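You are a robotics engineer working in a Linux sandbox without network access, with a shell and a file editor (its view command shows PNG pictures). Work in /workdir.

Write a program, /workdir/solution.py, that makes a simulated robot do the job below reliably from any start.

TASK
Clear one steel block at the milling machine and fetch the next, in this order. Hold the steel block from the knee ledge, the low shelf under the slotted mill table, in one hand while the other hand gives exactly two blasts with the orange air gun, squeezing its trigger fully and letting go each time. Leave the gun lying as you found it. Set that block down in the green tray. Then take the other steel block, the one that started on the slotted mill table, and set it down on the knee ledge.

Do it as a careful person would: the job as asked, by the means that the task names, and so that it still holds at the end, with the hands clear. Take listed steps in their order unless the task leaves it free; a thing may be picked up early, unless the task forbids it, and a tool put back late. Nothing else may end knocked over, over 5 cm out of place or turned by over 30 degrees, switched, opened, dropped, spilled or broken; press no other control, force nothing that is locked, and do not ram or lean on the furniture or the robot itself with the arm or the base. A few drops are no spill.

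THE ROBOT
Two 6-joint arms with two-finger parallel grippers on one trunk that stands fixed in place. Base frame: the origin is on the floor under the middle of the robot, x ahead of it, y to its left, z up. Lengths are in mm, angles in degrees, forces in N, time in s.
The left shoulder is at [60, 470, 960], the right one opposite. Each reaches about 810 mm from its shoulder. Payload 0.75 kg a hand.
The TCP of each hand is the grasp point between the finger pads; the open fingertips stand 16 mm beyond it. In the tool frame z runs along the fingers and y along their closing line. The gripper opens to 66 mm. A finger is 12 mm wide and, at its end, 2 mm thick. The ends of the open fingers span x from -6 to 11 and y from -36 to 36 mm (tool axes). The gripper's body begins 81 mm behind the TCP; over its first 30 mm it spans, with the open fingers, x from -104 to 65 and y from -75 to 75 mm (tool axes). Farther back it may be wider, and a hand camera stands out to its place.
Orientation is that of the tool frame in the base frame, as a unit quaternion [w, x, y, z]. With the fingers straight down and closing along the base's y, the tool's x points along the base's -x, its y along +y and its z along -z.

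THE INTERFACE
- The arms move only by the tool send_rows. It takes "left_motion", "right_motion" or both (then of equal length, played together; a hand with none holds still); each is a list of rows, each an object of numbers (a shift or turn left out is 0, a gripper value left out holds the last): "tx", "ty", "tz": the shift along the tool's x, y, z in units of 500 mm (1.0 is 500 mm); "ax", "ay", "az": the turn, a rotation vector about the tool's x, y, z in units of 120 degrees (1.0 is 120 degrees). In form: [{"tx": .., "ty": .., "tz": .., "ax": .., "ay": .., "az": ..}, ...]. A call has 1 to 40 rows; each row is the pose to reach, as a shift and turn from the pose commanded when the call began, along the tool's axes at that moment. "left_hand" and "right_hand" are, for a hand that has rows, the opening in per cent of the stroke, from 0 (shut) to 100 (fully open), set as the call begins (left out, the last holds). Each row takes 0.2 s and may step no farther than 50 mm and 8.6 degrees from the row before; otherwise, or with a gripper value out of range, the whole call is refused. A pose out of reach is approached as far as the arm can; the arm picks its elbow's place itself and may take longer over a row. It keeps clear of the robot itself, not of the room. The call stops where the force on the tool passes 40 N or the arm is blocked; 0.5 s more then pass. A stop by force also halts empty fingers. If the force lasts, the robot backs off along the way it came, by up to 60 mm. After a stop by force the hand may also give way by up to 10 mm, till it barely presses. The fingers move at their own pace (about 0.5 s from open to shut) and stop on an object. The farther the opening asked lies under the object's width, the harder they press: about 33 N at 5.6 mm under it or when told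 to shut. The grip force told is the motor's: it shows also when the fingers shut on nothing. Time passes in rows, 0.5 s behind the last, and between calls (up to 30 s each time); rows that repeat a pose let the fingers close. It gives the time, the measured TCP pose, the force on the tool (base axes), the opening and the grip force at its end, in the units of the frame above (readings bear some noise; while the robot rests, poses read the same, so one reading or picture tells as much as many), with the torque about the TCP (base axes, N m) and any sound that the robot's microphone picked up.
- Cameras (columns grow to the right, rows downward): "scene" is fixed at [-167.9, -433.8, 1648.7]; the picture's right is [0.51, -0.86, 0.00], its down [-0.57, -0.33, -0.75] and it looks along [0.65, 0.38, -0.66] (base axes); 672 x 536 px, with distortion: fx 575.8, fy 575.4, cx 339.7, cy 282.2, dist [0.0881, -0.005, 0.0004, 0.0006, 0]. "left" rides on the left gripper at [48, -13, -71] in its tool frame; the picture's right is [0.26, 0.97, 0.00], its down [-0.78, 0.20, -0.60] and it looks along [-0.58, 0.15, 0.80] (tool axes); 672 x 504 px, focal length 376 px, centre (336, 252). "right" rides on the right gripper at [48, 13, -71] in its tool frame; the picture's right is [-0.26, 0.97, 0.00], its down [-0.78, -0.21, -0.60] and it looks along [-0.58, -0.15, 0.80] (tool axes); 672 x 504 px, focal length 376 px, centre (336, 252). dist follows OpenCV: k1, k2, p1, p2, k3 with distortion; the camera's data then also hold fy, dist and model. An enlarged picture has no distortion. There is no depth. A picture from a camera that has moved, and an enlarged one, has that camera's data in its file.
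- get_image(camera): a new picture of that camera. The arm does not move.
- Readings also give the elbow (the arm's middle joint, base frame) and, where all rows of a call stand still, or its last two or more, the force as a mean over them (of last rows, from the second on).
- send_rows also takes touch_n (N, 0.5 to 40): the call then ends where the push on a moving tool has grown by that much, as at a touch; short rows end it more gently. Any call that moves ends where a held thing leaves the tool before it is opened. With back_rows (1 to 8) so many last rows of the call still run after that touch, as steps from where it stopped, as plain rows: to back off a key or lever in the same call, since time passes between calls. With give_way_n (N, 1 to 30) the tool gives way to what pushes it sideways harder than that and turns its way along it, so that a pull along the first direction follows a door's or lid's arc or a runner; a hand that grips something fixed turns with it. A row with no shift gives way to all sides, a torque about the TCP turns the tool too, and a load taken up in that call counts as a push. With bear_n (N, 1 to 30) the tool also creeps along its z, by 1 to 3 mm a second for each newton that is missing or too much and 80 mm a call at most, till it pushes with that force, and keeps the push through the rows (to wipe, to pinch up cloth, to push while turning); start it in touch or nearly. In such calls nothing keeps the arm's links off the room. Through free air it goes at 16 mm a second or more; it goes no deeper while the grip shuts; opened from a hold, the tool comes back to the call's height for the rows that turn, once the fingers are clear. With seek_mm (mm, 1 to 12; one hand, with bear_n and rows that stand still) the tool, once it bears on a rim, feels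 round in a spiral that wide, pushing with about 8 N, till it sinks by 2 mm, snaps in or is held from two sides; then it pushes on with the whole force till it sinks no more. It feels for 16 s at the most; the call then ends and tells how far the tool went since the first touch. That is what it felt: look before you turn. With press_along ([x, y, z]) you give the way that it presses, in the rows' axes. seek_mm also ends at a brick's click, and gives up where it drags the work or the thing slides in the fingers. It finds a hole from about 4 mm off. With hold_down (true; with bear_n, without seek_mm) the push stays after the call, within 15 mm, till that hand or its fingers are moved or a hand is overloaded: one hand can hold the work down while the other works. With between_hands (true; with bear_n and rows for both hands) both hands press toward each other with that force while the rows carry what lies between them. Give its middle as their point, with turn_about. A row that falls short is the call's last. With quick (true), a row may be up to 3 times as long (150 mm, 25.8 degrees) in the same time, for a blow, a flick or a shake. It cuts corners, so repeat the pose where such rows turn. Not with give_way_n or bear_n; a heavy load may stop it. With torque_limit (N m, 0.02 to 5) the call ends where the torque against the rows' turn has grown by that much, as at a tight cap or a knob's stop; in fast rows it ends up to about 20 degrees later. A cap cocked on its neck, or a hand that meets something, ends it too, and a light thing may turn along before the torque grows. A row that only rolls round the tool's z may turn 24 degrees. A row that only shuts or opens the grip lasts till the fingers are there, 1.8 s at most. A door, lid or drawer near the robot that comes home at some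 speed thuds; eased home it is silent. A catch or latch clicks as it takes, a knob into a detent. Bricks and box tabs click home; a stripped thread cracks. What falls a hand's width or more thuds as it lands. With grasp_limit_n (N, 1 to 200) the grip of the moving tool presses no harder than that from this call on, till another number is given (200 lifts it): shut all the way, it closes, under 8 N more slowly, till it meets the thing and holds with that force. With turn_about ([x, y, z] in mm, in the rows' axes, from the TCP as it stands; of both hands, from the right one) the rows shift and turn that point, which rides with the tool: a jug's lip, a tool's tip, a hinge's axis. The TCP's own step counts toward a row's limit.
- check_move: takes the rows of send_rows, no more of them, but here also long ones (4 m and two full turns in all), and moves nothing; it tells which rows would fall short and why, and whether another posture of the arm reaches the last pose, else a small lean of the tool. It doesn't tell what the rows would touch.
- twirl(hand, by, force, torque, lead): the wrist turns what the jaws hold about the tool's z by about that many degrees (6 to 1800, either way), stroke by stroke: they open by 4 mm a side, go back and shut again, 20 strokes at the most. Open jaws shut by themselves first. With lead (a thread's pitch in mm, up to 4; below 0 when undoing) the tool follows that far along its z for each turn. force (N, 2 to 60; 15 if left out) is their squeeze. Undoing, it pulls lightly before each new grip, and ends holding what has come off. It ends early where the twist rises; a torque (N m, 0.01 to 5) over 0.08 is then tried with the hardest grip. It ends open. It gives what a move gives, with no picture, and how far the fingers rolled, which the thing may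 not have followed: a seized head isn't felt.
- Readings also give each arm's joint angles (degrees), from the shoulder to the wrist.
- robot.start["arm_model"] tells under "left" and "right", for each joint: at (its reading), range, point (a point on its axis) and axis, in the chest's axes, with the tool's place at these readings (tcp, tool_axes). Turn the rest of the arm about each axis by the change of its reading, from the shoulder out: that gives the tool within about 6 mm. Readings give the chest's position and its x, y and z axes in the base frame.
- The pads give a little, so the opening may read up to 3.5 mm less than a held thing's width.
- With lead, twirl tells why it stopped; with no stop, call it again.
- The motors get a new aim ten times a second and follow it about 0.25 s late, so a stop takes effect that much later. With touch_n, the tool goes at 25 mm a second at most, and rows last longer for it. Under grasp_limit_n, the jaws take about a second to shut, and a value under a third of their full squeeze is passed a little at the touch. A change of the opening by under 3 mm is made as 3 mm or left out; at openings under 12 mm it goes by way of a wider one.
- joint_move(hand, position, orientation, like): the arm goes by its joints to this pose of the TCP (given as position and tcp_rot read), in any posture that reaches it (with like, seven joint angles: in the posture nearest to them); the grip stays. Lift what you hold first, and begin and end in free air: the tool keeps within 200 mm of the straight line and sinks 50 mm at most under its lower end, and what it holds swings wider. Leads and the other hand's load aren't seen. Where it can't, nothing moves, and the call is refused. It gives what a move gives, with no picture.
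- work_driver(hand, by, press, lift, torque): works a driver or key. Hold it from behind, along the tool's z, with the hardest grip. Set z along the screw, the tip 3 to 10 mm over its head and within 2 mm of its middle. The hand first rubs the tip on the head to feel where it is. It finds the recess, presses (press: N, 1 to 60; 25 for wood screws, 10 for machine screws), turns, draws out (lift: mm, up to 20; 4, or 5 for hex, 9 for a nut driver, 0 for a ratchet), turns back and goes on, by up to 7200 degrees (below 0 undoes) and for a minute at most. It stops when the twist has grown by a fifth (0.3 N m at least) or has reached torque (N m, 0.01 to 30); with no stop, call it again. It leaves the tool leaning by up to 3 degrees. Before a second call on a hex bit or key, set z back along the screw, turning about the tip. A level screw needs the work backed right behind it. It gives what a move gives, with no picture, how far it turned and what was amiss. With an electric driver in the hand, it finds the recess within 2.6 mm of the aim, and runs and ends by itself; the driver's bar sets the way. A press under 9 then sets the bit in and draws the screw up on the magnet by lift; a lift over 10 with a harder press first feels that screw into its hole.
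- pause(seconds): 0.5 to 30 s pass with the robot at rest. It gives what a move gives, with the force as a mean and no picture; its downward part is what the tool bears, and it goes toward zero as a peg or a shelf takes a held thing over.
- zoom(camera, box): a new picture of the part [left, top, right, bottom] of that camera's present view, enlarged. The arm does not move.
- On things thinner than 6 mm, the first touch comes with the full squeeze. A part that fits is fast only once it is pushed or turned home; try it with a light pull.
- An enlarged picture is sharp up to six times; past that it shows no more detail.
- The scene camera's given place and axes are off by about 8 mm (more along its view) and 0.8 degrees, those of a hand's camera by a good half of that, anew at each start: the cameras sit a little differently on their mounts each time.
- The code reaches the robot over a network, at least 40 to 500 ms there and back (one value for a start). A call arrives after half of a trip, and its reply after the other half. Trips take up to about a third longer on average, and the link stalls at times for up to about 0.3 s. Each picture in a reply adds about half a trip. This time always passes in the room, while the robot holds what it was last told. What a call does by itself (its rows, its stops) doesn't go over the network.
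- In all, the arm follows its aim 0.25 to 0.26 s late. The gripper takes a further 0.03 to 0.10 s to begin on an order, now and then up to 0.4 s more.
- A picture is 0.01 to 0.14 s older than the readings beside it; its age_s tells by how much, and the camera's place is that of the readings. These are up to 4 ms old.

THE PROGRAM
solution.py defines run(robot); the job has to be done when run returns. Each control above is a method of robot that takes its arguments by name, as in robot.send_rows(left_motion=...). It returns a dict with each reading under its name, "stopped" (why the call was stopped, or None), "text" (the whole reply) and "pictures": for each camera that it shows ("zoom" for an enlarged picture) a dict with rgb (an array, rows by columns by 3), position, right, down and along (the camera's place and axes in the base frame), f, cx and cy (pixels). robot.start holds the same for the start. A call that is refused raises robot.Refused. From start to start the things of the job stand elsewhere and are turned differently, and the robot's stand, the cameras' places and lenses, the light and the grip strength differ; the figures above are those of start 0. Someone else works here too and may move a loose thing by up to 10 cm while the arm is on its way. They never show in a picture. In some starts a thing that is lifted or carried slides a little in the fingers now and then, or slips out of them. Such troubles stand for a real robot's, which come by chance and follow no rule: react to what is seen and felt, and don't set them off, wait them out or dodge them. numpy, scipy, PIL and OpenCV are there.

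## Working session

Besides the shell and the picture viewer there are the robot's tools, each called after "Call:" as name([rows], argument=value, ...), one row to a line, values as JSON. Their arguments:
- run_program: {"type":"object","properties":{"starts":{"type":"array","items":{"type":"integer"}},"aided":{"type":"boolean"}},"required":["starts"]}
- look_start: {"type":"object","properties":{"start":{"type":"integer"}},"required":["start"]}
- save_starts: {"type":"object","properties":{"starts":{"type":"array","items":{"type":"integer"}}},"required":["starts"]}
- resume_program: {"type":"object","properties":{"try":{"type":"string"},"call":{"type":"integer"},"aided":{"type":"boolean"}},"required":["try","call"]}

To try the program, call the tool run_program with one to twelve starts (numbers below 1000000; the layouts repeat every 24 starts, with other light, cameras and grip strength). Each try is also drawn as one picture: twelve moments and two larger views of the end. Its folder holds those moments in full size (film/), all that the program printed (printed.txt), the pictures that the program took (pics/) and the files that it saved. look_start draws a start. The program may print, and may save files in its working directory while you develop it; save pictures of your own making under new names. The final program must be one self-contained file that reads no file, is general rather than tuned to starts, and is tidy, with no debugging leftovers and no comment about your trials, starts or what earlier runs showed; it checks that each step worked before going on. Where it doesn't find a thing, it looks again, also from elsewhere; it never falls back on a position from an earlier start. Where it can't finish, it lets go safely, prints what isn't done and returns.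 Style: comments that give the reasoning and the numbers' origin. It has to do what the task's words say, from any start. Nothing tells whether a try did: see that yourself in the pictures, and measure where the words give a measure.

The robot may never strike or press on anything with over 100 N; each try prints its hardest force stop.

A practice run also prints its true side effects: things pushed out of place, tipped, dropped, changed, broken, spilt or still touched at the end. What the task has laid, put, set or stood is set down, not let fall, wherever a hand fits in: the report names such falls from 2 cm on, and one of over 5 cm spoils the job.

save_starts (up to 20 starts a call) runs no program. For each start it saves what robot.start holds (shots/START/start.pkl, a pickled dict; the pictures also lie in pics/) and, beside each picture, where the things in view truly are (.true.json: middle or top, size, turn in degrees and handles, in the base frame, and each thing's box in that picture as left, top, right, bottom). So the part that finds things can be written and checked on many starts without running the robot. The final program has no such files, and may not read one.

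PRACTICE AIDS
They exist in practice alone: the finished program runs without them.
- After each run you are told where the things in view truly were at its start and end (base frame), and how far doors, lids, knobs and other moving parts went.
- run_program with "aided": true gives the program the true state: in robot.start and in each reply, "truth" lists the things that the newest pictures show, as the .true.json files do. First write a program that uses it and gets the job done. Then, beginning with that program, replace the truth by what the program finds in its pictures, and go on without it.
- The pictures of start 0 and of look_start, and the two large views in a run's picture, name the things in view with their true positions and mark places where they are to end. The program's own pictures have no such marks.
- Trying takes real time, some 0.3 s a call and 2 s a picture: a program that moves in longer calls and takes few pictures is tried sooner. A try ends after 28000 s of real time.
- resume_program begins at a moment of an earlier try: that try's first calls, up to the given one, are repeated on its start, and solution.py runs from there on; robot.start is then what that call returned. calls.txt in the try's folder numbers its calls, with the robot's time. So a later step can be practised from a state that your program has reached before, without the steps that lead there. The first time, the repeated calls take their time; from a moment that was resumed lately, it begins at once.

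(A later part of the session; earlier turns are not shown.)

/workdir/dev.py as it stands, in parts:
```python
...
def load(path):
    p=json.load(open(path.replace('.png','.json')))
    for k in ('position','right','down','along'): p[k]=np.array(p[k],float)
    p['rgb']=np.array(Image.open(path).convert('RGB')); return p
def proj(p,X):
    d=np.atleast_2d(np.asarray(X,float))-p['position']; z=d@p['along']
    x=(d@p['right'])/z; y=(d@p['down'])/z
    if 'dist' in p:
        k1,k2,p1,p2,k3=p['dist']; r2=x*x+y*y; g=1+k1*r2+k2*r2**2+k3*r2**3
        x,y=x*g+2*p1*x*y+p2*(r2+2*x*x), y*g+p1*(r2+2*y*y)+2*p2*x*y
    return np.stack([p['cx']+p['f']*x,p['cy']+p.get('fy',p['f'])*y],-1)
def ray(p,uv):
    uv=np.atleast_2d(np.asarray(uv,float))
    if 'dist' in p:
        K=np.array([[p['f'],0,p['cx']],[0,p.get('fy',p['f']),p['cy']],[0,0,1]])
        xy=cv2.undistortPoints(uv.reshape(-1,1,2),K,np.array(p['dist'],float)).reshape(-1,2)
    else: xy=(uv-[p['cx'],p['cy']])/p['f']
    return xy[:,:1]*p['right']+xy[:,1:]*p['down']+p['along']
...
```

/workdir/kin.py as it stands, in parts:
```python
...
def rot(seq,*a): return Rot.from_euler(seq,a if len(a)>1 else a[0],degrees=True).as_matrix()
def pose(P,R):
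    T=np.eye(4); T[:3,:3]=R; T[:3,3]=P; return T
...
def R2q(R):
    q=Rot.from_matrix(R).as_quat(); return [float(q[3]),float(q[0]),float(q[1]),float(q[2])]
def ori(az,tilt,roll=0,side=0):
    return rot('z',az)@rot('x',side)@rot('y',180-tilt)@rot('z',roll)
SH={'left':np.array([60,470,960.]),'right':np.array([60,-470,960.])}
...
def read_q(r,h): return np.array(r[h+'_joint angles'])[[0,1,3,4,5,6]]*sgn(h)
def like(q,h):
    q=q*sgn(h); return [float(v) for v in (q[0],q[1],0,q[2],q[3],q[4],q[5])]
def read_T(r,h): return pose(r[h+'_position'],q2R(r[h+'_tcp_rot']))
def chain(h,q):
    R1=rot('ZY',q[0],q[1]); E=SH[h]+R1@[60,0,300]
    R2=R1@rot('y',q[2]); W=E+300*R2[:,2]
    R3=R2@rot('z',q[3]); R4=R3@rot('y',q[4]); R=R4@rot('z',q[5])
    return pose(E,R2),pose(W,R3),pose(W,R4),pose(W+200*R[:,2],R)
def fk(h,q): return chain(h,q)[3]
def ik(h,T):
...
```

View /workdir/my/a.png

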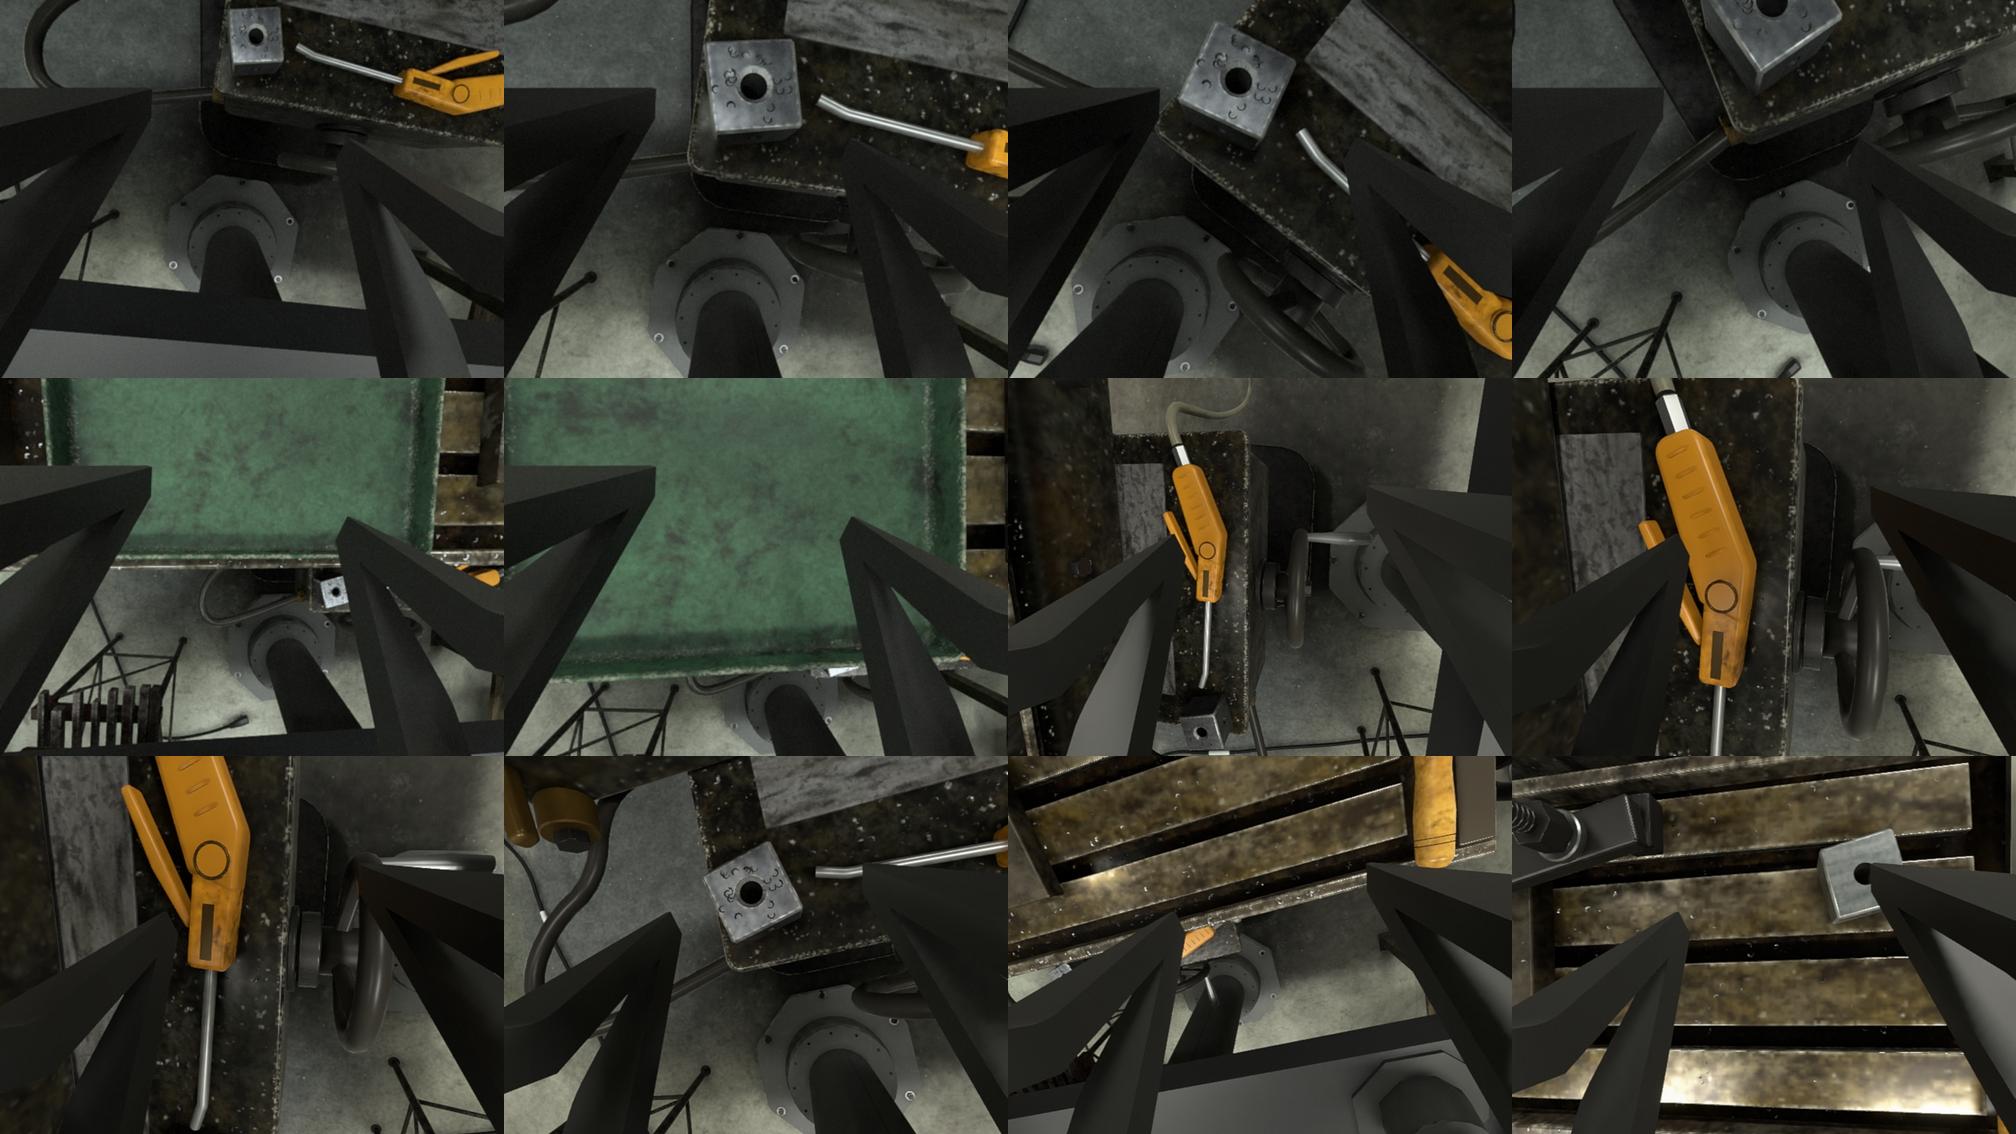

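```bash
cd /workdir; cat > sfm.py <<'EOF'
from dev import *
import pickle,glob,itertools,sys
sift=cv2.SIFT_create(nfeatures=2500,contrastThreshold=0.015)
def feats(p):
    g=cv2.cvtColor(p['rgb'],cv2.COLOR_RGB2GRAY); g=(255*(g/255.)**0.6).astype(np.uint8)
    k,d=sift.detectAndCompute(g,None)
    uv=np.array([x.pt for x in k])+0.25  # pixel centres at +0.5, SIFT's bias -0.25
    d=np.sqrt(d/d.sum(1,keepdims=True)).astype(np.float32)
    return uv,d
def cam(p): return np.stack([p['right'],p['down'],p['along']],1)
def ortho(R):
    u,s,v=np.linalg.svd(R); return u@v
def nrm(p,uv): return (ray(p,uv)-0)@np.linalg.inv(cam(p)).T[:,:2]
bf=cv2.BFMatcher()
def match(d1,d2,r=0.8):
    D=2-2*d1@d2.T; j=D.argmin(1); b=D[np.arange(len(j)),j].copy(); back=D.argmin(0); D[np.arange(len(j)),j]=9
    ok=(b<r*r*D.min(1))&(back[j]==np.arange(len(j)))
    return np.nonzero(ok)[0],j[ok]
if __name__=='__main__':
    P=[]
    for run in ('005_start0','005_start15'):
        off,log=pickle.load(open(f'runs/{run}/log.pkl','rb'))
        for i,l in enumerate(log):
            p=dict(l['g']['pictures'][l['h']]); p['tag']=(run,i); p['kind']='hand'; P.append(p)
    for s,o in ((7,100),(12,0),(22,0)):
        for f in sorted(glob.glob(f'runs/003_start{s}/pics/*zoom.png')):
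            p=load(f); p['position']+=[0,o,0]; p['tag']=(s,f[-12:]); p['kind']='scene'; P.append(p)
    for s in (0,2,4,5,6,9,10,11,12,13,15,16,17,18,19,20,21,22,23):
        for c in ('left','right','scene'):
            p=load(f'shots/{s}/pics/000_{c}.png'); p['tag']=(s,c); p['kind']='scene' if c=='scene' else 'hand'; P.append(p)
    for p in P:
        p['uv'],p['d']=feats(p); p['n']=nrm(p,p['uv'])
    M={}
    for i,j in itertools.combinations(range(len(P)),2):
        a,b=P[i],P[j]
        if a['along']@b['along']<0.5: continue
        u,v=match(a['d'],b['d'])
        if len(u)<15: continue
        if a['kind']=='hand' and b['kind']=='hand':
            k=np.linalg.norm(a['uv'][u]-b['uv'][v],axis=1)>0.0; u,v=u[k],v[k]
        if len(u)<15: continue
        E,m=cv2.findEssentialMat(a['n'][u],b['n'][v],np.eye(3),cv2.RANSAC,0.999,1.2/400)
        if m is None or m.sum()<15: continue
        m=m.ravel()>0; M[i,j]=(u[m],v[m])
    print(len(P),len(M))
    for p in P: p.pop('rgb')
    pickle.dump((P,M),open('my/matches.pkl','wb'))
EOF
time python3 sfm.py
```

```text
Still running in the background as job /tmp/bash_jobs.1000/4b5899c34f05 (pid 1445).
```

```bash
cd /workdir; cat /tmp/bash_jobs.1000/4b5899c34f05/std*; cat > ba.py <<'EOF'
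from sfm import *
import scipy.sparse as sp, scipy.sparse.linalg as sl
P,M=pickle.load(open('my/matches.pkl','rb'))
def fingers(uv,left):
    u=uv[:,0] if left else 672-uv[:,0]; v=uv[:,1]
    a=(v>90)&(u<245-(v-150).clip(0)*0.5); b=(v>160)&(u>425+(v-200).clip(0)*0.18)&(v>160+(u-480)*0.45)
    return a|b
for p in P:
    p['bad']=np.zeros(len(p['uv']),bool)
    if p['kind']=='hand':
        left=p['tag'][1]=='left' or (isinstance(p['tag'][1],int) and p['tag'][1]<15); p['bad']=fingers(p['uv'],left)
par={}; mem={}
def find(a):
    while par.setdefault(a,a)!=a: par[a]=par[par[a]]; a=par[a]
    return a
for (i,j),(u,v) in sorted(M.items(),key=lambda x:-len(x[1][0])):
    k=~P[i]['bad'][u]&~P[j]['bad'][v]
    if k.sum()<15: continue
    for a,b in zip(u[k],v[k]):
        ra,rb=find((i,a)),find((j,b))
        if ra==rb: continue
        A=mem.setdefault(ra,{ra[0]:ra[1]});B=mem.setdefault(rb,{rb[0]:rb[1]})
        if A.keys()&B.keys(): continue
        par[rb]=ra; A.update(B); del mem[rb]
tracks=[t for t in mem.values() if len(t)>=3]
R0=np.array([ortho(cam(p)) for p in P]); C0=np.array([p['position'] for p in P]); R=R0.copy(); C=C0.copy()
F=np.array([min(p['f'],1200) for p in P]); hand=np.array([p['kind']=='hand' for p in P])
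def tri(t):
    A=np.zeros((3,3));b=np.zeros(3);D=[]
    for i,k in t.items():
        d=R[i]@np.r_[P[i]['n'][k],1]; d/=np.linalg.norm(d); W=np.eye(3)-np.outer(d,d); A+=W; b+=W@C[i]; D.append(d)
    if np.linalg.eigvalsh(A)[0]<0.01: return None
    X=np.linalg.solve(A,b)
    return X if all((X-C[i])@d>50 for i,d in zip(t,D)) and np.linalg.norm(X-[500,0,800])<1500 else None
for outer,scales in enumerate(([20,10,10,5,5,3,3,2,2],[3,2,2,1,1,1,.7,.7],[1,.7,.7,.5,.5,.5])):
    T=[(t,tri(t)) for t in tracks]; T=[x for x in T if x[1] is not None]; X=np.array([x[1] for x in T])
    ci=np.array([i for t,_ in T for i in t]); pi=np.array([n for n,(t,_) in enumerate(T) for i in t]); ob=np.array([P[i]['n'][k] for t,_ in T for i,k in t.items()])
    for sc in scales:
        Y=np.einsum('nji,nj->ni',R[ci],X[pi]-C[ci]); z=Y[:,2].clip(20); n=Y[:,:2]/z[:,None]; r=(n-ob)*F[ci,None]; e=np.linalg.norm(r,axis=1)
        w=1/np.sqrt(1+(e/sc)**2)/max(sc,0.5)
        J=np.zeros((len(e),2,3)); J[:,0,0]=J[:,1,1]=1; J[:,:,2]=-n; J*=(F[ci]*w/z)[:,None,None]
        JX=J@R[ci].transpose(0,2,1); JR=np.cross(JX,(X[pi]-C[ci])[:,None,:])
        Jc=np.concatenate([JR,-JX],2); N=len(e); rr=(r*w[:,None]).ravel()
        A=sp.bsr_matrix((Jc,ci,np.arange(N+1)),shape=(2*N,6*len(P))).tocsr(); B=sp.bsr_matrix((JX,pi,np.arange(N+1)),shape=(2*N,3*len(X))).tocsr()
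        V=np.zeros((len(X),3,3)); np.add.at(V,pi,JX.transpose(0,2,1)@JX); V+=np.eye(3)*1e-4
        Vi=sp.bsr_matrix((np.linalg.inv(V),np.arange(len(X)),np.arange(len(X)+1))).tocsr(); W=A.T@B
        sig=np.where(hand[:,None],[0.06]*3+[30]*3,[0.008]*3+[6]*3).ravel()
        pr=np.c_[Rot.from_matrix(R@R0.transpose(0,2,1)).as_rotvec(),C-C0].ravel()
        S=(A.T@A-W@Vi@W.T).toarray()+np.diag(1/sig**2); g=A.T@rr-W@(Vi@(B.T@rr))+pr/sig**2
        dc=-np.linalg.solve(S,g); dx=-Vi@(B.T@rr+W.T@dc); dc=dc.reshape(-1,6)
        R=Rot.from_rotvec(dc[:,:3]).as_matrix()@R; C=C+dc[:,3:]; X=X+dx.reshape(-1,3)
    print(len(X),np.median(e),(e<1.5).mean())
good=np.bincount(pi,e<1.2)>=3
inl=np.bincount(ci,e<1.2,minlength=len(P))
pickle.dump(dict(R=R,C=C,X=X,good=good,inl=inl,tags=[p['tag'] for p in P],desc=[(n,P[i]['d'][t[i]]) for (n,i,ee) in zip(pi,ci,e) for t in [T[n][0]] if good[n] and ee<1.2]),open('my/map.pkl','wb'))
Xg=X[good]
for name,box in {'ledge':((360,480),(-235,85),(715,735)),'table':((480,720),(-450,50),(930,949)),'tray':((480,640),(90,320),(930,955)),'plate':((520,640),(-135,15),(950,966))}.items():
    k=np.all([(Xg[:,a]>box[a][0])&(Xg[:,a]<box[a][1]) for a in range(3)],0); Z=Xg[k]; c=Z.mean(0)
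    s=least_squares(lambda v:v[0]+(Z[:,:2]-c[:2])@v[1:]-Z[:,2],[c[2],0,0],loss='cauchy',f_scale=.5); print(name,k.sum(),c.round(),s.x[0].round(1),np.degrees(s.x[1:]).round(2))
EOF
time python3 ba.py
```

```text
real	11m7.598s
user	18m43.335s
sys	0m10.727s
135 4673
10439 0.29502127185364735 0.9130387827589517
10126 0.2554934587591659 0.9178543248841109
10120 0.2448584614641992 0.9122324347665166
ledge 1983 [419. -52. 733.] 732.5 [ 0.54 -0.11]
table 1570 [ 570. -238.  943.] 943.5 [ 0.2  -0.04]
tray 176 [542. 203. 946.] 946.0 [ 0.22 -0.07]
plate 83 [575. -58. 963.] 963.5 [0.77 0.22]
real	0m12.332s
user	0m12.026s
sys	0m0.425s
```

```bash
cd /workdir; cat > anchor.py <<'EOF'
from sfm import *
from kin import *
m=pickle.load(open('my/map.pkl','rb')); P,_=pickle.load(open('my/matches.pkl','rb'))
obs=[]
for i,p in enumerate(P):
    s,c=p['tag']
    if c in('left','right','scene') and m['inl'][i]>40:
        for t in json.load(open(f'shots/{s}/pics/000_{c}.true.json'))['things']:
            if 'block' in t['name'] and 'box' in t:
                K=np.array([[a,b,c_] for a in(-20.5,20.5) for b in(-20.5,20.5) for c_ in(-17.5,17.5)])@rot('z',t['yaw']).T+t['centre']
                obs.append((i,K,np.array(t['box'],float)))
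X=m['X'][m['good']]; c0=np.array([500,-50,850.])
def sel(box): return X[np.all([(X[:,a]>box[a][0])&(X[:,a]<box[a][1]) for a in range(3)],0)]
pl=[(sel(((360,435),(-235,85),(725,740))),728),(sel(((490,720),(-450,50),(938,949))),940),(sel(((480,640),(90,320),(940,952))),942)]
def tf(v,Y): return (1+v[6])*(Y-c0)@Rot.from_rotvec(v[:3]).as_matrix().T+c0+v[3:6]
def res(v):
    r=[]; Rv=Rot.from_rotvec(v[:3]).as_matrix()
    for i,K,b in obs:
        q=dict(P[i]); q['right'],q['down'],q['along']=(Rv@m['R'][i]).T; q['position']=tf(v,m['C'][i])
        u=proj(q,K); r.append(np.r_[u.min(0),u.max(0)]-b-v[[7,7,8,8]])
    for Z,z in pl: r.append((tf(v,Z)[:,2]-z)*0.6)
    return np.concatenate(r)
s=least_squares(res,np.zeros(9),loss='cauchy',f_scale=1,x_scale=[.01]*3+[5]*3+[.01,1,1]); v=s.x
print(v.round(4),np.median(np.abs(s.fun[:4*len(obs)])),len(obs))
m['R']=Rot.from_rotvec(v[:3]).as_matrix()@m['R']; m['C']=tf(v,m['C']); m['X']=tf(v,m['X'])
pickle.dump(m,open('my/map2.pkl','wb'))
for i,p in enumerate(P):
    if p['kind']=='hand' and m['inl'][i]>40 and isinstance(p['tag'][1],int):
        h='left' if p['tag'][1]<15 else 'right'
        off,log=pickle.load(open(f"runs/{p['tag'][0]}/log.pkl",'rb')); l=log[p['tag'][1]]; T=read_T(l['g'] if h+'_position' in l['g'] else l['r'],h)
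        dR=m['R'][i]@ortho(cam(p)).T; tcp=m['C'][i]+dR@(T[:3,3]-p['position'])
        print(p['tag'][0][4:],p['tag'][1],h[0],m['inl'][i],'rot',np.degrees(Rot.from_matrix(dR).as_rotvec()).round(1),'tool',(T[:3,:3].T@np.degrees(Rot.from_matrix(dR).as_rotvec())).round(1),'tcp',(tcp-T[:3,3]).round(0))
EOF
python3 anchor.py
```

```text
[-5.0000e-04  4.2000e-03  1.5000e-03 -9.7060e-01  3.0149e+00 -3.9561e+00
  6.5000e-03 -1.5760e-01  2.3420e-01] 0.344284709584058 89
start0 0 l 173.0 rot [ 0.8 -1.9 -2.8] tool [-0.8 -1.9  2.7] tcp [8. 2. 2.]
start0 1 l 300.0 rot [-0.5 -2.  -2.9] tool [-0.6 -2.   2.9] tcp [ 6. -5.  1.]
start0 2 l 433.0 rot [-0.  -2.1 -3.2] tool [-1.9 -0.   3.4] tcp [ -3. -11.   3.]
start0 3 l 328.0 rot [ 0.2 -1.9 -3.4] tool [-0.3  1.8  3.4] tcp [-8. -6.  1.]
start0 4 l 633.0 rot [ 0.4 -0.9 -4. ] tool [-1.6  1.   3.7] tcp [-10. -10.  -1.]
start0 5 l 674.0 rot [ 0.7 -0.5 -4.2] tool [-1.9  0.5  3.8] tcp [-12. -10.  -2.]
start0 6 l 668.0 rot [ 0.8 -0.2 -4.3] tool [-1.9  0.3  3.9] tcp [-12. -11.  -3.]
start0 7 l 564.0 rot [ 0.5 -0.1 -3.9] tool [-2.1  0.4  3.3] tcp [ -7. -12.  -3.]
start0 8 l 363.0 rot [ 0.7 -0.5 -4.4] tool [-1.7  0.2  4.2] tcp [-16.  -7.  -2.]
start0 9 l 202.0 rot [ 0.  -1.9 -4. ] tool [-0.4  1.4  4.2] tcp [-10.  -4.   1.]
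start0 10 l 182.0 rot [ 0.1 -1.8 -3.8] tool [-0.3  1.6  3.9] tcp [-9. -5.  1.]
start0 11 l 182.0 rot [ 0.4 -2.2 -3.1] tool [0.4 1.8 3.4] tcp [-7. -4.  1.]
start0 12 l 206.0 rot [ 1.5 -2.  -3.1] tool [0.1 1.8 3.5] tcp [-7. -5.  1.]
start0 13 l 163.0 rot [ 1.7 -2.  -3.2] tool [-0.2  1.7  3.7] tcp [-7. -7.  1.]
start0 14 l 248.0 rot [ 1.5 -1.8 -2.7] tool [0.6 1.8 3.1] tcp [-5. -3.  1.]
start0 15 r 653.0 rot [-1.8  0.4 -0.9] tool [1.8 0.4 0.9] tcp [ 1. -7.  1.]
start0 16 r 630.0 rot [-1.8  0.  -0.7] tool [0.9 1.6 0.7] tcp [ 6. -6.  0.]
start0 17 r 708.0 rot [-1.6 -0.8 -0.4] tool [0.2 1.7 0.4] tcp [ 8. -1.  3.]
start0 18 r 719.0 rot [-1.6 -0.7 -0.2] tool [0.2 1.7 0.2] tcp [ 8. -1.  3.]
start0 19 r 566.0 rot [-1.6 -0.6 -0.1] tool [0.1 1.7 0.1] tcp [ 8. -0.  3.]
start0 20 r 535.0 rot [-1.6 -0.7 -0.3] tool [0.2 1.7 0.2] tcp [ 7. -1.  3.]
start0 21 r 680.0 rot [-1.5 -0.8 -0.4] tool [0.2 1.7 0.4] tcp [ 8. -1.  3.]
start0 22 r 677.0 rot [-1.8  0.1 -0.6] tool [ 1.6 -0.9  0.5] tcp [ 0. -6. -1.]
start0 23 r 378.0 rot [-1.6 -0.4 -0.8] tool [-1.7 -0.5  0.2] tcp [3. 1. 0.]
start0 24 r 577.0 rot [-1.2 -0.7 -0.7] tool [-1.5  0.3 -0. ] tcp [3. 3. 2.]
start0 25 r 690.0 rot [-1.  -0.9 -0.7] tool [-1.3  0.7 -0.1] tcp [3. 4. 3.]
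start0 26 r 726.0 rot [-0.9 -1.  -0.8] tool [-1.2  0.9  0.1] tcp [4. 4. 3.]
start0 27 r 541.0 rot [-1.2 -0.7 -0.5] tool [-1.5  0.2 -0.2] tcp [4. 3. 1.]
start0 28 r 555.0 rot [-1.7  0.1 -1.1] tool [-1.9 -0.2  0.5] tcp [4. 1. 0.]
start0 29 r 337.0 rot [-1.7  0.9 -1.1] tool [-1.9 -0.9  0.5] tcp [ 1.  3. -1.]
start0 30 r 358.0 rot [-1.6  0.9 -0.7] tool [-1.7 -0.9 -0.1] tcp [ 1.  3. -1.]
start0 31 r 436.0 rot [-1.6  0.3 -1.2] tool [-1.9  0.5  0.3] tcp [4. 1. 1.]
start0 32 r 306.0 rot [-1.4  1.1 -0.5] tool [-1.2 -1.3 -0.3] tcp [ 1.  4. -2.]
start15 0 l 291.0 rot [ 0.8 -0.1  2.1] tool [-0.7 -0.1 -2.1] tcp [-2.  4. -2.]
start15 1 l 375.0 rot [ 0.6 -0.5  1.9] tool [-0.8 -0.1 -1.9] tcp [-1.  3. -2.]
start15 2 l 365.0 rot [ 0.4 -0.7  1.8] tool [-0.4  1.2 -1.5] tcp [ 4. -1. -1.]
start15 3 l 339.0 rot [-0.1 -1.3  1.7] tool [ 0.9  1.2 -1.4] tcp [ 3. -5. -0.]
start15 4 l 777.0 rot [-0.5 -1.4  1.1] tool [ 0.1  1.4 -1.2] tcp [ 3. -6.  0.]
start15 5 l 832.0 rot [-0.7 -1.3  0.9] tool [-0.1  1.2 -1.1] tcp [ 3. -6.  0.]
start15 6 l 752.0 rot [-0.8 -1.2  0.7] tool [-0.1  1.2 -1.1] tcp [ 2. -6.  0.]
start15 7 l 567.0 rot [-0.4 -1.9  0.9] tool [-0.4  1.4 -1.6] tcp [ 4. -4.  1.]
start15 8 l 364.0 rot [-0.7 -0.4  0.7] tool [ 0.   0.7 -0.8] tcp [-0. -8. -1.]
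start15 9 l 219.0 rot [-0.2 -0.6  0.9] tool [ 0.6  0.6 -0.8] tcp [-0. -7. -2.]
start15 10 l 240.0 rot [-0.1 -1.1  1.2] tool [ 0.8  0.9 -1. ] tcp [ 1. -6. -1.]
start15 11 l 254.0 rot [ 0.1 -1.2  1.8] tool [ 1.2  0.9 -1.5] tcp [ 2. -5. -1.]
start15 12 l 264.0 rot [ 0.  -1.   1.7] tool [ 1.   1.  -1.4] tcp [ 3. -5.  0.]
start15 13 l 202.0 rot [-0.1 -0.9  1.4] tool [ 0.8  0.9 -1.2] tcp [ 3. -5.  0.]
start15 14 l 249.0 rot [ 0.6 -0.9  2.1] tool [ 1.2  0.9 -1.8] tcp [ 5. -1. -0.]
start15 15 r 655.0 rot [-0.8 -0.3 -2.9] tool [ 0.8 -0.3  2.9] tcp [-0.  0. -2.]
start15 16 r 614.0 rot [-0.6 -0.6 -2.7] tool [0.7 0.3 2.7] tcp [ 0. -1. -1.]
start15 17 r 688.0 rot [ 0.2 -1.6 -2. ] tool [0.6 0.4 2.5] tcp [ 1. -1. -0.]
start15 18 r 716.0 rot [ 0.2 -1.6 -1.9] tool [0.6 0.4 2.3] tcp [ 1. -0.  0.]
start15 19 r 567.0 rot [ 0.2 -1.6 -1.8] tool [0.6 0.3 2.3] tcp [ 1. -0. -0.]
start15 20 r 566.0 rot [ 0.2 -1.6 -1.9] tool [0.6 0.4 2.4] tcp [ 1. -0.  0.]
start15 21 r 648.0 rot [ 0.2 -1.7 -1.9] tool [0.7 0.4 2.5] tcp [ 1. -1.  0.]
start15 22 r 683.0 rot [-0.5 -0.  -2.7] tool [ 0.4 -0.6  2.6] tcp [ 1.  1. -2.]
start15 23 r 359.0 rot [ 0.6 -0.1 -2.4] tool [-0.3  0.3  2.4] tcp [ 3.  1. -1.]
start15 24 r 471.0 rot [ 1.2 -0.  -2. ] tool [0.  0.4 2.3] tcp [2. 1. 0.]
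start15 25 r 595.0 rot [ 1.6 -0.2 -1.6] tool [0.2 0.4 2.2] tcp [1. 2. 1.]
start15 26 r 632.0 rot [ 1.6 -0.5 -1.7] tool [0.3 0.5 2.3] tcp [1. 2. 1.]
start15 27 r 516.0 rot [ 1.2 -0.  -1.9] tool [0.1 0.4 2.2] tcp [2. 1. 0.]
start15 28 r 548.0 rot [ 0.4 -0.5 -2.6] tool [-0.4  0.4  2.6] tcp [ 3. -1. -1.]
start15 29 r 289.0 rot [ 0.2 -0.1 -2.6] tool [-0.7  0.1  2.5] tcp [ 1. -0. -1.]
start15 30 r 337.0 rot [ 0.6 -0.1 -2.2] tool [-0.5  0.1  2.2] tcp [ 1.  0. -1.]
start15 31 r 413.0 rot [ 0.5 -1.  -2.2] tool [-0.3  0.6  2.4] tcp [ 1. -1.  0.]
start15 32 r 244.0 rot [ 1.   0.3 -1.9] tool [-0.4 -0.1  2.1] tcp [ 1.  1. -1.]
```

```bash
cd /workdir; cat > errfit.py <<'EOF'
from sfm import *
from kin import *
m=pickle.load(open('my/map2.pkl','rb'))
for run in ('005_start0','005_start15'):
    off,log=pickle.load(open(f'runs/{run}/log.pkl','rb'))
    for h in ('left','right'):
        D=[]
        for k,l in enumerate(log):
            if l['h']!=h: continue
            i=m['tags'].index((run,k)); p=l['g']['pictures'][h]; q=read_q(l['r'],h); T=read_T(l['r'],h)
            D.append((q,T,pose(p['position'],ortho(cam(p))),pose(m['C'][i],m['R'][i]),l['q']-q))
        if run=='005_start0': print(np.round(np.linalg.inv(D[0][1])@D[0][2],3), list(l['g'].keys()))
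        def res(v,mode):
            r=[]
            for q,T,Cr,Ct,e in D:
                dq=v[:6].copy()
                if mode>=1:
                    E,W3,W4,F=chain(h,q); rad=np.array([np.cos(np.radians(q[0])),np.sin(np.radians(q[0])),0])
                    dq[1]+=v[12]*((E[:3,3]-SH[h])@rad+(W3[:3,3]-SH[h])@rad)/700; dq[2]+=v[13]*((F[:3,3]+W3[:3,3])/2-E[:3,3])@rad/300
                    g=np.cross(F[:3,2],[0,0,-1]); dq[3]+=v[14]*g@W3[:3,2]; dq[4]+=v[15]*g@W3[:3,1]
                Cm=fk(h,q+dq)@np.linalg.inv(fk(h,q))@Cr@pose(v[9:12],Rot.from_rotvec(np.radians(v[6:9])).as_matrix())
                r.append(np.r_[np.degrees(Rot.from_matrix(Cm[:3,:3].T@Ct[:3,:3]).as_rotvec())/0.15,Cm[:3,3]-Ct[:3,3]])
            return np.r_[np.ravel(r),v[:6]/3,v[6:9]/.5,v[9:12]/4,v[12:]/2]
        for mode in (0,1):
            s=least_squares(res,np.zeros(16),args=(mode,)); r=s.fun[:-16].reshape(-1,6)
            print(run,h,mode,'dq',s.x[:6].round(1),'mrot',s.x[6:9].round(1),'mpos',s.x[9:12].round(1),'g',s.x[12:].round(1),'rms deg',(r[:,:3].std(0)*.15).round(2),'mm',r[:,3:].std(0).round(1))
EOF
python3 errfit.py
```

```text
[[  0.256  -0.775  -0.578  48.701]
 [  0.967   0.205   0.153 -13.079]
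 [ -0.     -0.598   0.801 -70.415]
 [  0.      0.      0.      1.   ]] ['stopped', 'text', 'taken', 'truth', 'pictures']
005_start0 left 0 dq [-0.9 -0.3  0.5  1.3 -1.6  2. ] mrot [-0.1 -0.2 -0.1] mpos [1. 6. 3.] g [0. 0. 0. 0.] rms deg [0.05 0.08 0.04] mm [0.7 0.8 0.8]
005_start0 left 1 dq [-1.  -0.6  0.5  1.4 -1.5  2. ] mrot [-0.1 -0.2 -0.1] mpos [1.  5.7 3.1] g [ 0.4 -0.1  0.3 -0. ] rms deg [0.06 0.06 0.03] mm [0.4 0.9 0.4]
[[-2.5500e-01 -7.7500e-01 -5.7800e-01  4.7836e+01]
 [ 9.6700e-01 -2.0500e-01 -1.5200e-01  1.2856e+01]
 [-1.0000e-03 -5.9800e-01  8.0200e-01 -7.0912e+01]
 [ 0.0000e+00  0.0000e+00  0.0000e+00  1.0000e+00]] ['stopped', 'text', 'taken', 'truth', 'pictures']
005_start0 right 0 dq [ 0.1  0.7 -0.9 -1.3  1.5  0.6] mrot [-0.1  0.   0.1] mpos [-5.   0.3 -0.4] g [0. 0. 0. 0.] rms deg [0.1  0.12 0.07] mm [0.7 1.1 1.1]
005_start0 right 1 dq [ 0.1  1.1 -1.1 -1.3  1.5  0.5] mrot [-0.1  0.1  0.2] mpos [-4.9  0.5 -0.7] g [-0.5  0.2  0.1 -0.2] rms deg [0.1  0.1  0.08] mm [0.7 1.1 0.4]
005_start15 left 0 dq [-0.6  0.2 -0.2  1.2 -0.  -2.3] mrot [ 0.5 -0.2 -0.2] mpos [ 3.1 -2.4  0.9] g [0. 0. 0. 0.] rms deg [0.03 0.05 0.03] mm [0.4 0.2 0.3]
005_start15 left 1 dq [-0.6  0.  -0.1  1.2  0.  -2.3] mrot [ 0.4 -0.1 -0.2] mpos [ 3.2 -2.5  1. ] g [ 0.1 -0.1 -0.  -0.1] rms deg [0.03 0.02 0.02] mm [0.3 0.3 0.2]
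005_start15 right 0 dq [ 0.2  0.1 -0.1 -0.7  0.   2.8] mrot [-0.1 -0.1  0. ] mpos [ 0.  -1.4 -0. ] g [0. 0. 0. 0.] rms deg [0.06 0.1  0.05] mm [0.5 0.3 0.4]
005_start15 right 1 dq [ 0.2  0.3 -0.  -0.7 -0.   2.8] mrot [-0.  -0.1  0. ] mpos [ 0.  -1.3 -0.3] g [-0.2 -0.   0.2  0.1] rms deg [0.05 0.08 0.05] mm [0.5 0.4 0.2]
```

```bash
cd /workdir; cat > cal0.py <<'EOF'
from kin import *
from dev import *
from sfm import ortho,cam
import pickle,itertools,time
sift=cv2.SIFT_create(nfeatures=1200,contrastThreshold=0.015)
def feats(p):
    g=cv2.cvtColor(p['rgb'],cv2.COLOR_RGB2GRAY); g=(255*(g/255.)**0.6).astype(np.uint8)
    k,d=sift.detectAndCompute(g,None)
    uv=np.array([x.pt for x in k])+0.25
    return np.c_[(uv-[p['cx'],p['cy']])/p['f'],np.ones(len(uv))],np.sqrt(d/d.sum(1,keepdims=True)).astype(np.float32)
def match(d1,d2,r=0.8):
    D=2-2*d1@d2.T; j=D.argmin(1); i=np.arange(len(j)); b=D[i,j].copy(); back=D.argmin(0); D[i,j]=9
    ok=(b<r*r*D.min(1))&(back[j]==i)
    return i[ok],j[ok]
SIG=np.array([.6,.6,.6,1.5,1.5,2.2,.25,.25,.25,3,3,3])
def true_cam(v,th):
    return fk(v['h'],v['q']+th[:6])@v['rel']@pose(th[9:12],Rot.from_rotvec(np.radians(th[6:9])).as_matrix())
def calibrate(V,N=60,noise=(0.05,0.4),verbose=False):
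    I=[];J=[];A=[];B=[]
    for (i,a),(j,b) in itertools.combinations(enumerate(V),2):
        key=(a['id'],b['id'])
        if key not in CACHE: CACHE[key]=match(a['d'],b['d'])
        u,w=CACHE[key]
        if len(u)<20: continue
        k=np.linspace(0,len(u)-1,min(N,len(u))).astype(int)
        I+=[i]*len(k);J+=[j]*len(k);A.append(a['n'][u[k]]);B.append(b['n'][w[k]])
    I=np.array(I);J=np.array(J);A=np.vstack(A);B=np.vstack(B)
    n=len(V); x=np.zeros(24+6*n); sig=np.r_[SIG,SIG,np.tile([noise[0]]*3+[noise[1]]*3,n)]
    def cams(x):
        C=[]
        for i,v in enumerate(V):
            e=x[24+6*i:30+6*i]; th=x[:12] if v['h']=='left' else x[12:24]
            C.append(true_cam(v,th)@pose(e[3:],Rot.from_rotvec(np.radians(e[:3])).as_matrix()))
        return np.array(C)
    def epi(C):
        a=np.einsum('nij,nj->ni',C[I,:3,:3],A); b=np.einsum('nij,nj->ni',C[J,:3,:3],B); t=C[J,:3,3]-C[I,:3,3]
        ta=np.cross(t,a); tb=np.cross(t,b)
        return 375*(ta*b).sum(1)/np.sqrt((ta**2).sum(1)+(tb**2).sum(1))
    for sc in (20,10,5,3,2,1,1,.6,.6,.6):
        C=cams(x); r=epi(C); Jm=np.stack([(epi(cams(x+1e-3*sig*e))-r)/1e-3 for e in np.eye(len(x))],1)
        w=1/(1+(r/sc)**2)**2/max(sc,1)**2
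        x=x-sig*np.linalg.solve(Jm.T@(Jm*w[:,None])+np.eye(len(x)),Jm.T@(w*r)+x/sig)
    if verbose: print(len(r),(abs(r)<1).mean(),x[:24].round(1))
    return {'left':x[:12],'right':x[12:24]}
CACHE={}
def views(run):
    off,log=pickle.load(open(f'runs/{run}/log.pkl','rb')); V=[]
    for k,l in enumerate(log):
        h=l['h'];p=l['g']['pictures'][h]; q=read_q(l['r'],h); n,d=feats(p)
        V.append(dict(id=(run,k),h=h,q=q,rel=np.linalg.inv(fk(h,q))@pose(p['position'],ortho(cam(p))),n=n,d=d,p=p))
    return V
if __name__=='__main__':
    m=pickle.load(open('my/map2.pkl','rb'))
    for run in ('005_start0','005_start15'):
        V=views(run)
        for sub in (range(33),[1,2,3,4,11,12,15,16,17,22,23,29],[1,2,3,4,6,11,12,15,16,17,19,22,23,24,29]):
            t=time.time(); th=calibrate([V[i] for i in sub],verbose=True); 
            for k in (6,13,19,26,32):
                v=V[k]; C=true_cam(v,th[v['h']]); i=m['tags'].index(v['id'])
                print('   ',k,(C[:3,3]-m['C'][i]).round(1),np.degrees(Rot.from_matrix(C[:3,:3]@m['R'][i].T).as_rotvec()).round(2),end='')
            print(time.time()-t)
EOF
python3 cal0.py
```

```text
19231 0.4669543965472414 [-1.   0.1 -0.2  1.2 -1.5  2.5 -0.  -0.1 -0.   1.4  5.6  3.2 -0.1  0.1
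 -0.1 -1.4  1.4  0.9 -0.1  0.1  0.1 -4.3  0.  -0. ]
    6 [ 1.  -4.   0.5] [-0.15 -0.17 -0.45]    13 [ 2.6 -4.6  0.5] [-0.08 -0.18 -0.47]    19 [-0.8 -4.7  0.4] [ 0.   -0.23 -0.43]    26 [ 0.9 -4.3  0.3] [-0.09 -0.22 -0.43]    32 [-2.6 -6.   0.8] [ 0.11 -0.06 -0.39]12.683838605880737
2448 0.4950980392156863 [-0.9  0.1 -0.2  1.3 -1.5  2.6 -0.  -0.1 -0.   1.   5.7  3.1 -0.2  0.1
 -0.2 -1.4  1.4  0.8 -0.1  0.1  0.1 -4.1  0.2 -0.2]
    6 [ 1.6 -2.9  0.9] [-0.13 -0.21 -0.46]    13 [ 2.8 -3.   0.9] [-0.04 -0.22 -0.47]    19 [-0.4 -4.7  0.6] [ 0.04 -0.24 -0.47]    26 [ 1.6 -4.7  0.5] [-0.05 -0.22 -0.45]    32 [-2.4 -7.   1.3] [ 0.14 -0.13 -0.41]1.1276185512542725
4053 0.49543547989143844 [-1.   0.1 -0.3  1.3 -1.5  2.6 -0.1 -0.1 -0.   1.3  5.   3.4 -0.2  0.
 -0.1 -1.4  1.4  0.8 -0.1  0.1  0.1 -4.2  0.1 -0. ]
    6 [ 1.9 -4.2  0.7] [-0.18 -0.19 -0.53]    13 [ 3.4 -4.4  0.9] [-0.06 -0.23 -0.54]    19 [-0.4 -5.1  0.7] [ 0.01 -0.24 -0.49]    26 [ 1.8 -4.9  0.7] [-0.1  -0.24 -0.5 ]    32 [-2.6 -7.1  1.1] [ 0.08 -0.08 -0.46]1.8711161613464355
17360 0.5366359447004608 [-0.6  0.2 -0.4  1.1 -0.  -2.3  0.5 -0.1 -0.2  3.2 -2.7  1.7  0.2  0.
  0.1 -0.8  0.   2.8 -0.1 -0.1 -0.   0.1 -1.6 -0.3]
    6 [ 0.4 -1.2 -0.2] [-0.21 -0.08 -0.1 ]    13 [ 0.9 -0.9 -0.3] [-0.13 -0.11 -0.1 ]    19 [ 0.1 -1.5  0.5] [-0.08 -0.14 -0.08]    26 [ 0.1 -1.4 -0.1] [-0.15 -0.14 -0.06]    32 [ 0.2 -1.6  0.6] [ 0.05 -0.01  0.  ]12.355162143707275
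2026 0.5681145113524185 [-0.4  0.1 -0.2  1.1 -0.  -2.2  0.5 -0.1 -0.1  3.1 -2.2  0.6  0.2  0.3
 -0.2 -0.8  0.   2.7 -0.2 -0.   0.  -0.7 -1.7 -2.2]
    6 [1.  0.7 1. ] [-0.18 -0.    0.04]    13 [0.9 1.4 0.7] [-0.13 -0.04  0.02]    19 [ 1.2 -1.1  1.2] [-0.   -0.01  0.05]    26 [ 0.4 -0.   0.4] [-0.29 -0.03  0.02]    32 [ 1.6 -0.3  1.8] [-0.11  0.1   0.08]1.0484564304351807
3529 0.5593652592802494 [-0.5  0.2 -0.4  1.1 -0.  -2.2  0.5 -0.1 -0.1  3.1 -2.7  1.3  0.1  0.1
  0.  -0.8  0.   2.7 -0.1 -0.1 -0.  -0.1 -1.4 -1.5]
    6 [ 1.  -0.4  0.5] [-0.24 -0.05 -0.05]    13 [1.3 0.2 0.3] [-0.16 -0.11 -0.07]    19 [ 0.6 -1.6  1.3] [-0.05 -0.1  -0.04]    26 [ 0.5 -1.2  0.6] [-0.2  -0.1  -0.04]    32 [ 0.5 -1.8  1.5] [-0.01  0.01  0.01]1.7434587478637695
```

```bash
cd /workdir; cat > exp2.py <<'EOF'
import pickle
def rows_for(cmd,Ts):
    rows=[]
    for T in Ts:
        D=np.linalg.inv(cmd)@T; v=np.degrees(Rot.from_matrix(D[:3,:3]).as_rotvec())/120; t=D[:3,3]/500
        rows.append(dict(zip(('tx','ty','tz','ax','ay','az'),map(float,(*t,*v)))))
    return rows
def run(robot):
    log=[]; pics=[]
    for h,P,R in (('left',(300,200,1080),ori(-30,20,90)),('left',(320,100,900),ori(0,30,180)),('left',(300,400,1130),ori(0,0)),('right',(290,-156,920),ori(105,-25,0,-4)),('right',(330,-156,830),ori(105,-25,0,-4))):
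        T=pose(P,R); q=ik(h,T)[0]
        robot.joint_move(hand=h,position=list(T[:3,3]),orientation=R2q(T[:3,:3]),like=like(q,h)); cmd=T
        if P[1]==400: continue
        seq=[-1,-2,-2.5,-2,-1.5,-1,-.5,0,.5,1,1.5,2,1.5,1,.5,0,-.5,-1,-1.5,-2,0]
        for d in seq:
            qq=q+d*np.array([.5,1,1,.5,.5,.5]); T=fk(h,qq)
            r=robot.send_rows(**{h+'_motion':rows_for(cmd,[T])}); cmd=T
            log.append((h,qq,{k:v for k,v in r.items() if k!='pictures'}))
        if P[2] in (1080,920):
            for o in (100,80,60,30,0,100):
                r=robot.send_rows(**{h+'_motion':[{}]*4,h+'_hand':o}); pics.append((h,r,robot.get_image(camera=h)))
    pickle.dump((log,pics),open('log.pkl','wb'))
EOF
cat kin.py exp2.py > solution.py
```

```text
(no output)
```

Call:
run_program(starts=[15], aided=true)

```text
start 15: the program ran to its end; ended at 125 s after 113 calls; force stops 0; side effects: none; picture: runs/006_start15/film.png
truly, at the start (base frame, mm): half-chamfered steel block middle [388.0, 72.0, 746.0], turned -154.0 degrees; orange air gun trigger middle [417.0, -134.0, 738.0], turned to -0.0 degrees (shut 0.0, open 14.0); green tray top [560.0, 206.0, 942.0], turned -91.0 degrees; raw steel block middle [560.0, -299.0, 958.0], turned -127.0 degrees; mill knee ledge top [400.0, -75.0, 728.0], turned -90.0 degrees; spindle middle [625.0, -70.0, 1168.0], turned to 0.0 degrees (shut 0.0, open 360.0); quill lock lever middle [593.0, -198.0, 1332.0], turned to 0.0 degrees (shut 0.0, open 80.0); green tray middle [560.0, 206.0, 954.0], turned -90.0 degrees; table lock lever middle [470.0, 65.0, 815.0], turned to 0.0 degrees (shut 0.0, open 70.0); saddle lock lever middle [463.0, -272.0, 805.0], turned to 0.0 degrees (shut 0.0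, open 70.0); quill middle [625.0, -70.0, 1292.0], slid to -0.0 (shut 0.0, open 60.0); mill table middle [599.0, -46.0, 911.0], slid to 0.0 (shut -60.0, open 60.0); air blow gun middle [402.0, -101.0, 739.0], turned -94.0 degrees; flat file middle [631.0, -476.0, 947.0], turned -94.0 degrees
truly, at the end (base frame, mm): half-chamfered steel block middle [388.0, 72.0, 746.0], turned -154.0 degrees; orange air gun trigger middle [417.0, -134.0, 738.0], turned to -0.0 degrees (shut 0.0, open 14.0); green tray top [560.0, 206.0, 942.0], turned -91.0 degrees; raw steel block middle [560.0, -299.0, 958.0], turned -127.0 degrees; mill knee ledge top [400.0, -75.0, 728.0], turned -90.0 degrees; air blow gun middle [402.0, -101.0, 739.0], turned -94.0 degrees; saddle lock lever middle [463.0, -272.0, 805.0], turned to 0.0 degrees (shut 0.0, open 70.0); cross feed handwheel middle [306.0, -73.0, 645.0], turned to 0.0 degrees (shut 0.0, open 360.0); table lock lever middle [470.0, 65.0, 815.0], turned to 0.0 degrees (shut 0.0, open 70.0); saddle middle [615.0, -75.0, 806.0], slid to 0.0 (shut -20.0, open 40.0); mill table middle [599.0, -46.0, 911.0], slid to 0.0 (shut -60.0, open 60.0); green tray middle [560.0, 206.0, 954.0], turned -90.0 degrees; flat file middle [631.0, -476.0, 947.0], turned -94.0 degrees
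truly, parts that move: orange air gun trigger turns from 0 (shut) to 14 (open) degrees: -0 at the start, -0 to -0 on the way, -0 at the end; spindle turns from 0 (shut) to 360 (open) degrees: 0 at the start, 0 to 0 on the way, 0 at the end; quill lock lever turns from 0 (shut) to 80 (open) degrees: 0 at the start, 0 to 0 on the way, 0 at the end; table lock lever turns from 0 (shut) to 70 (open) degrees: 0 at the start, 0 to 0 on the way, 0 at the end; saddle lock lever turns from 0 (shut) to 70 (open) degrees: 0 at the start, 0 to 0 on the way, 0 at the end; quill slides from 0 (shut) to 60 (open) mm: -0 at the start, -0 to -0 on the way, -0 at the end; mill table slides from -60 (shut) to 60 (open) mm: 0 at the start, 0 to 0 on the way, 0 at the end; left table handwheel turns from 0 (shut) to 360 (open) degrees: 0 at the start, 0 to 0 on the way, 0 at the end
```

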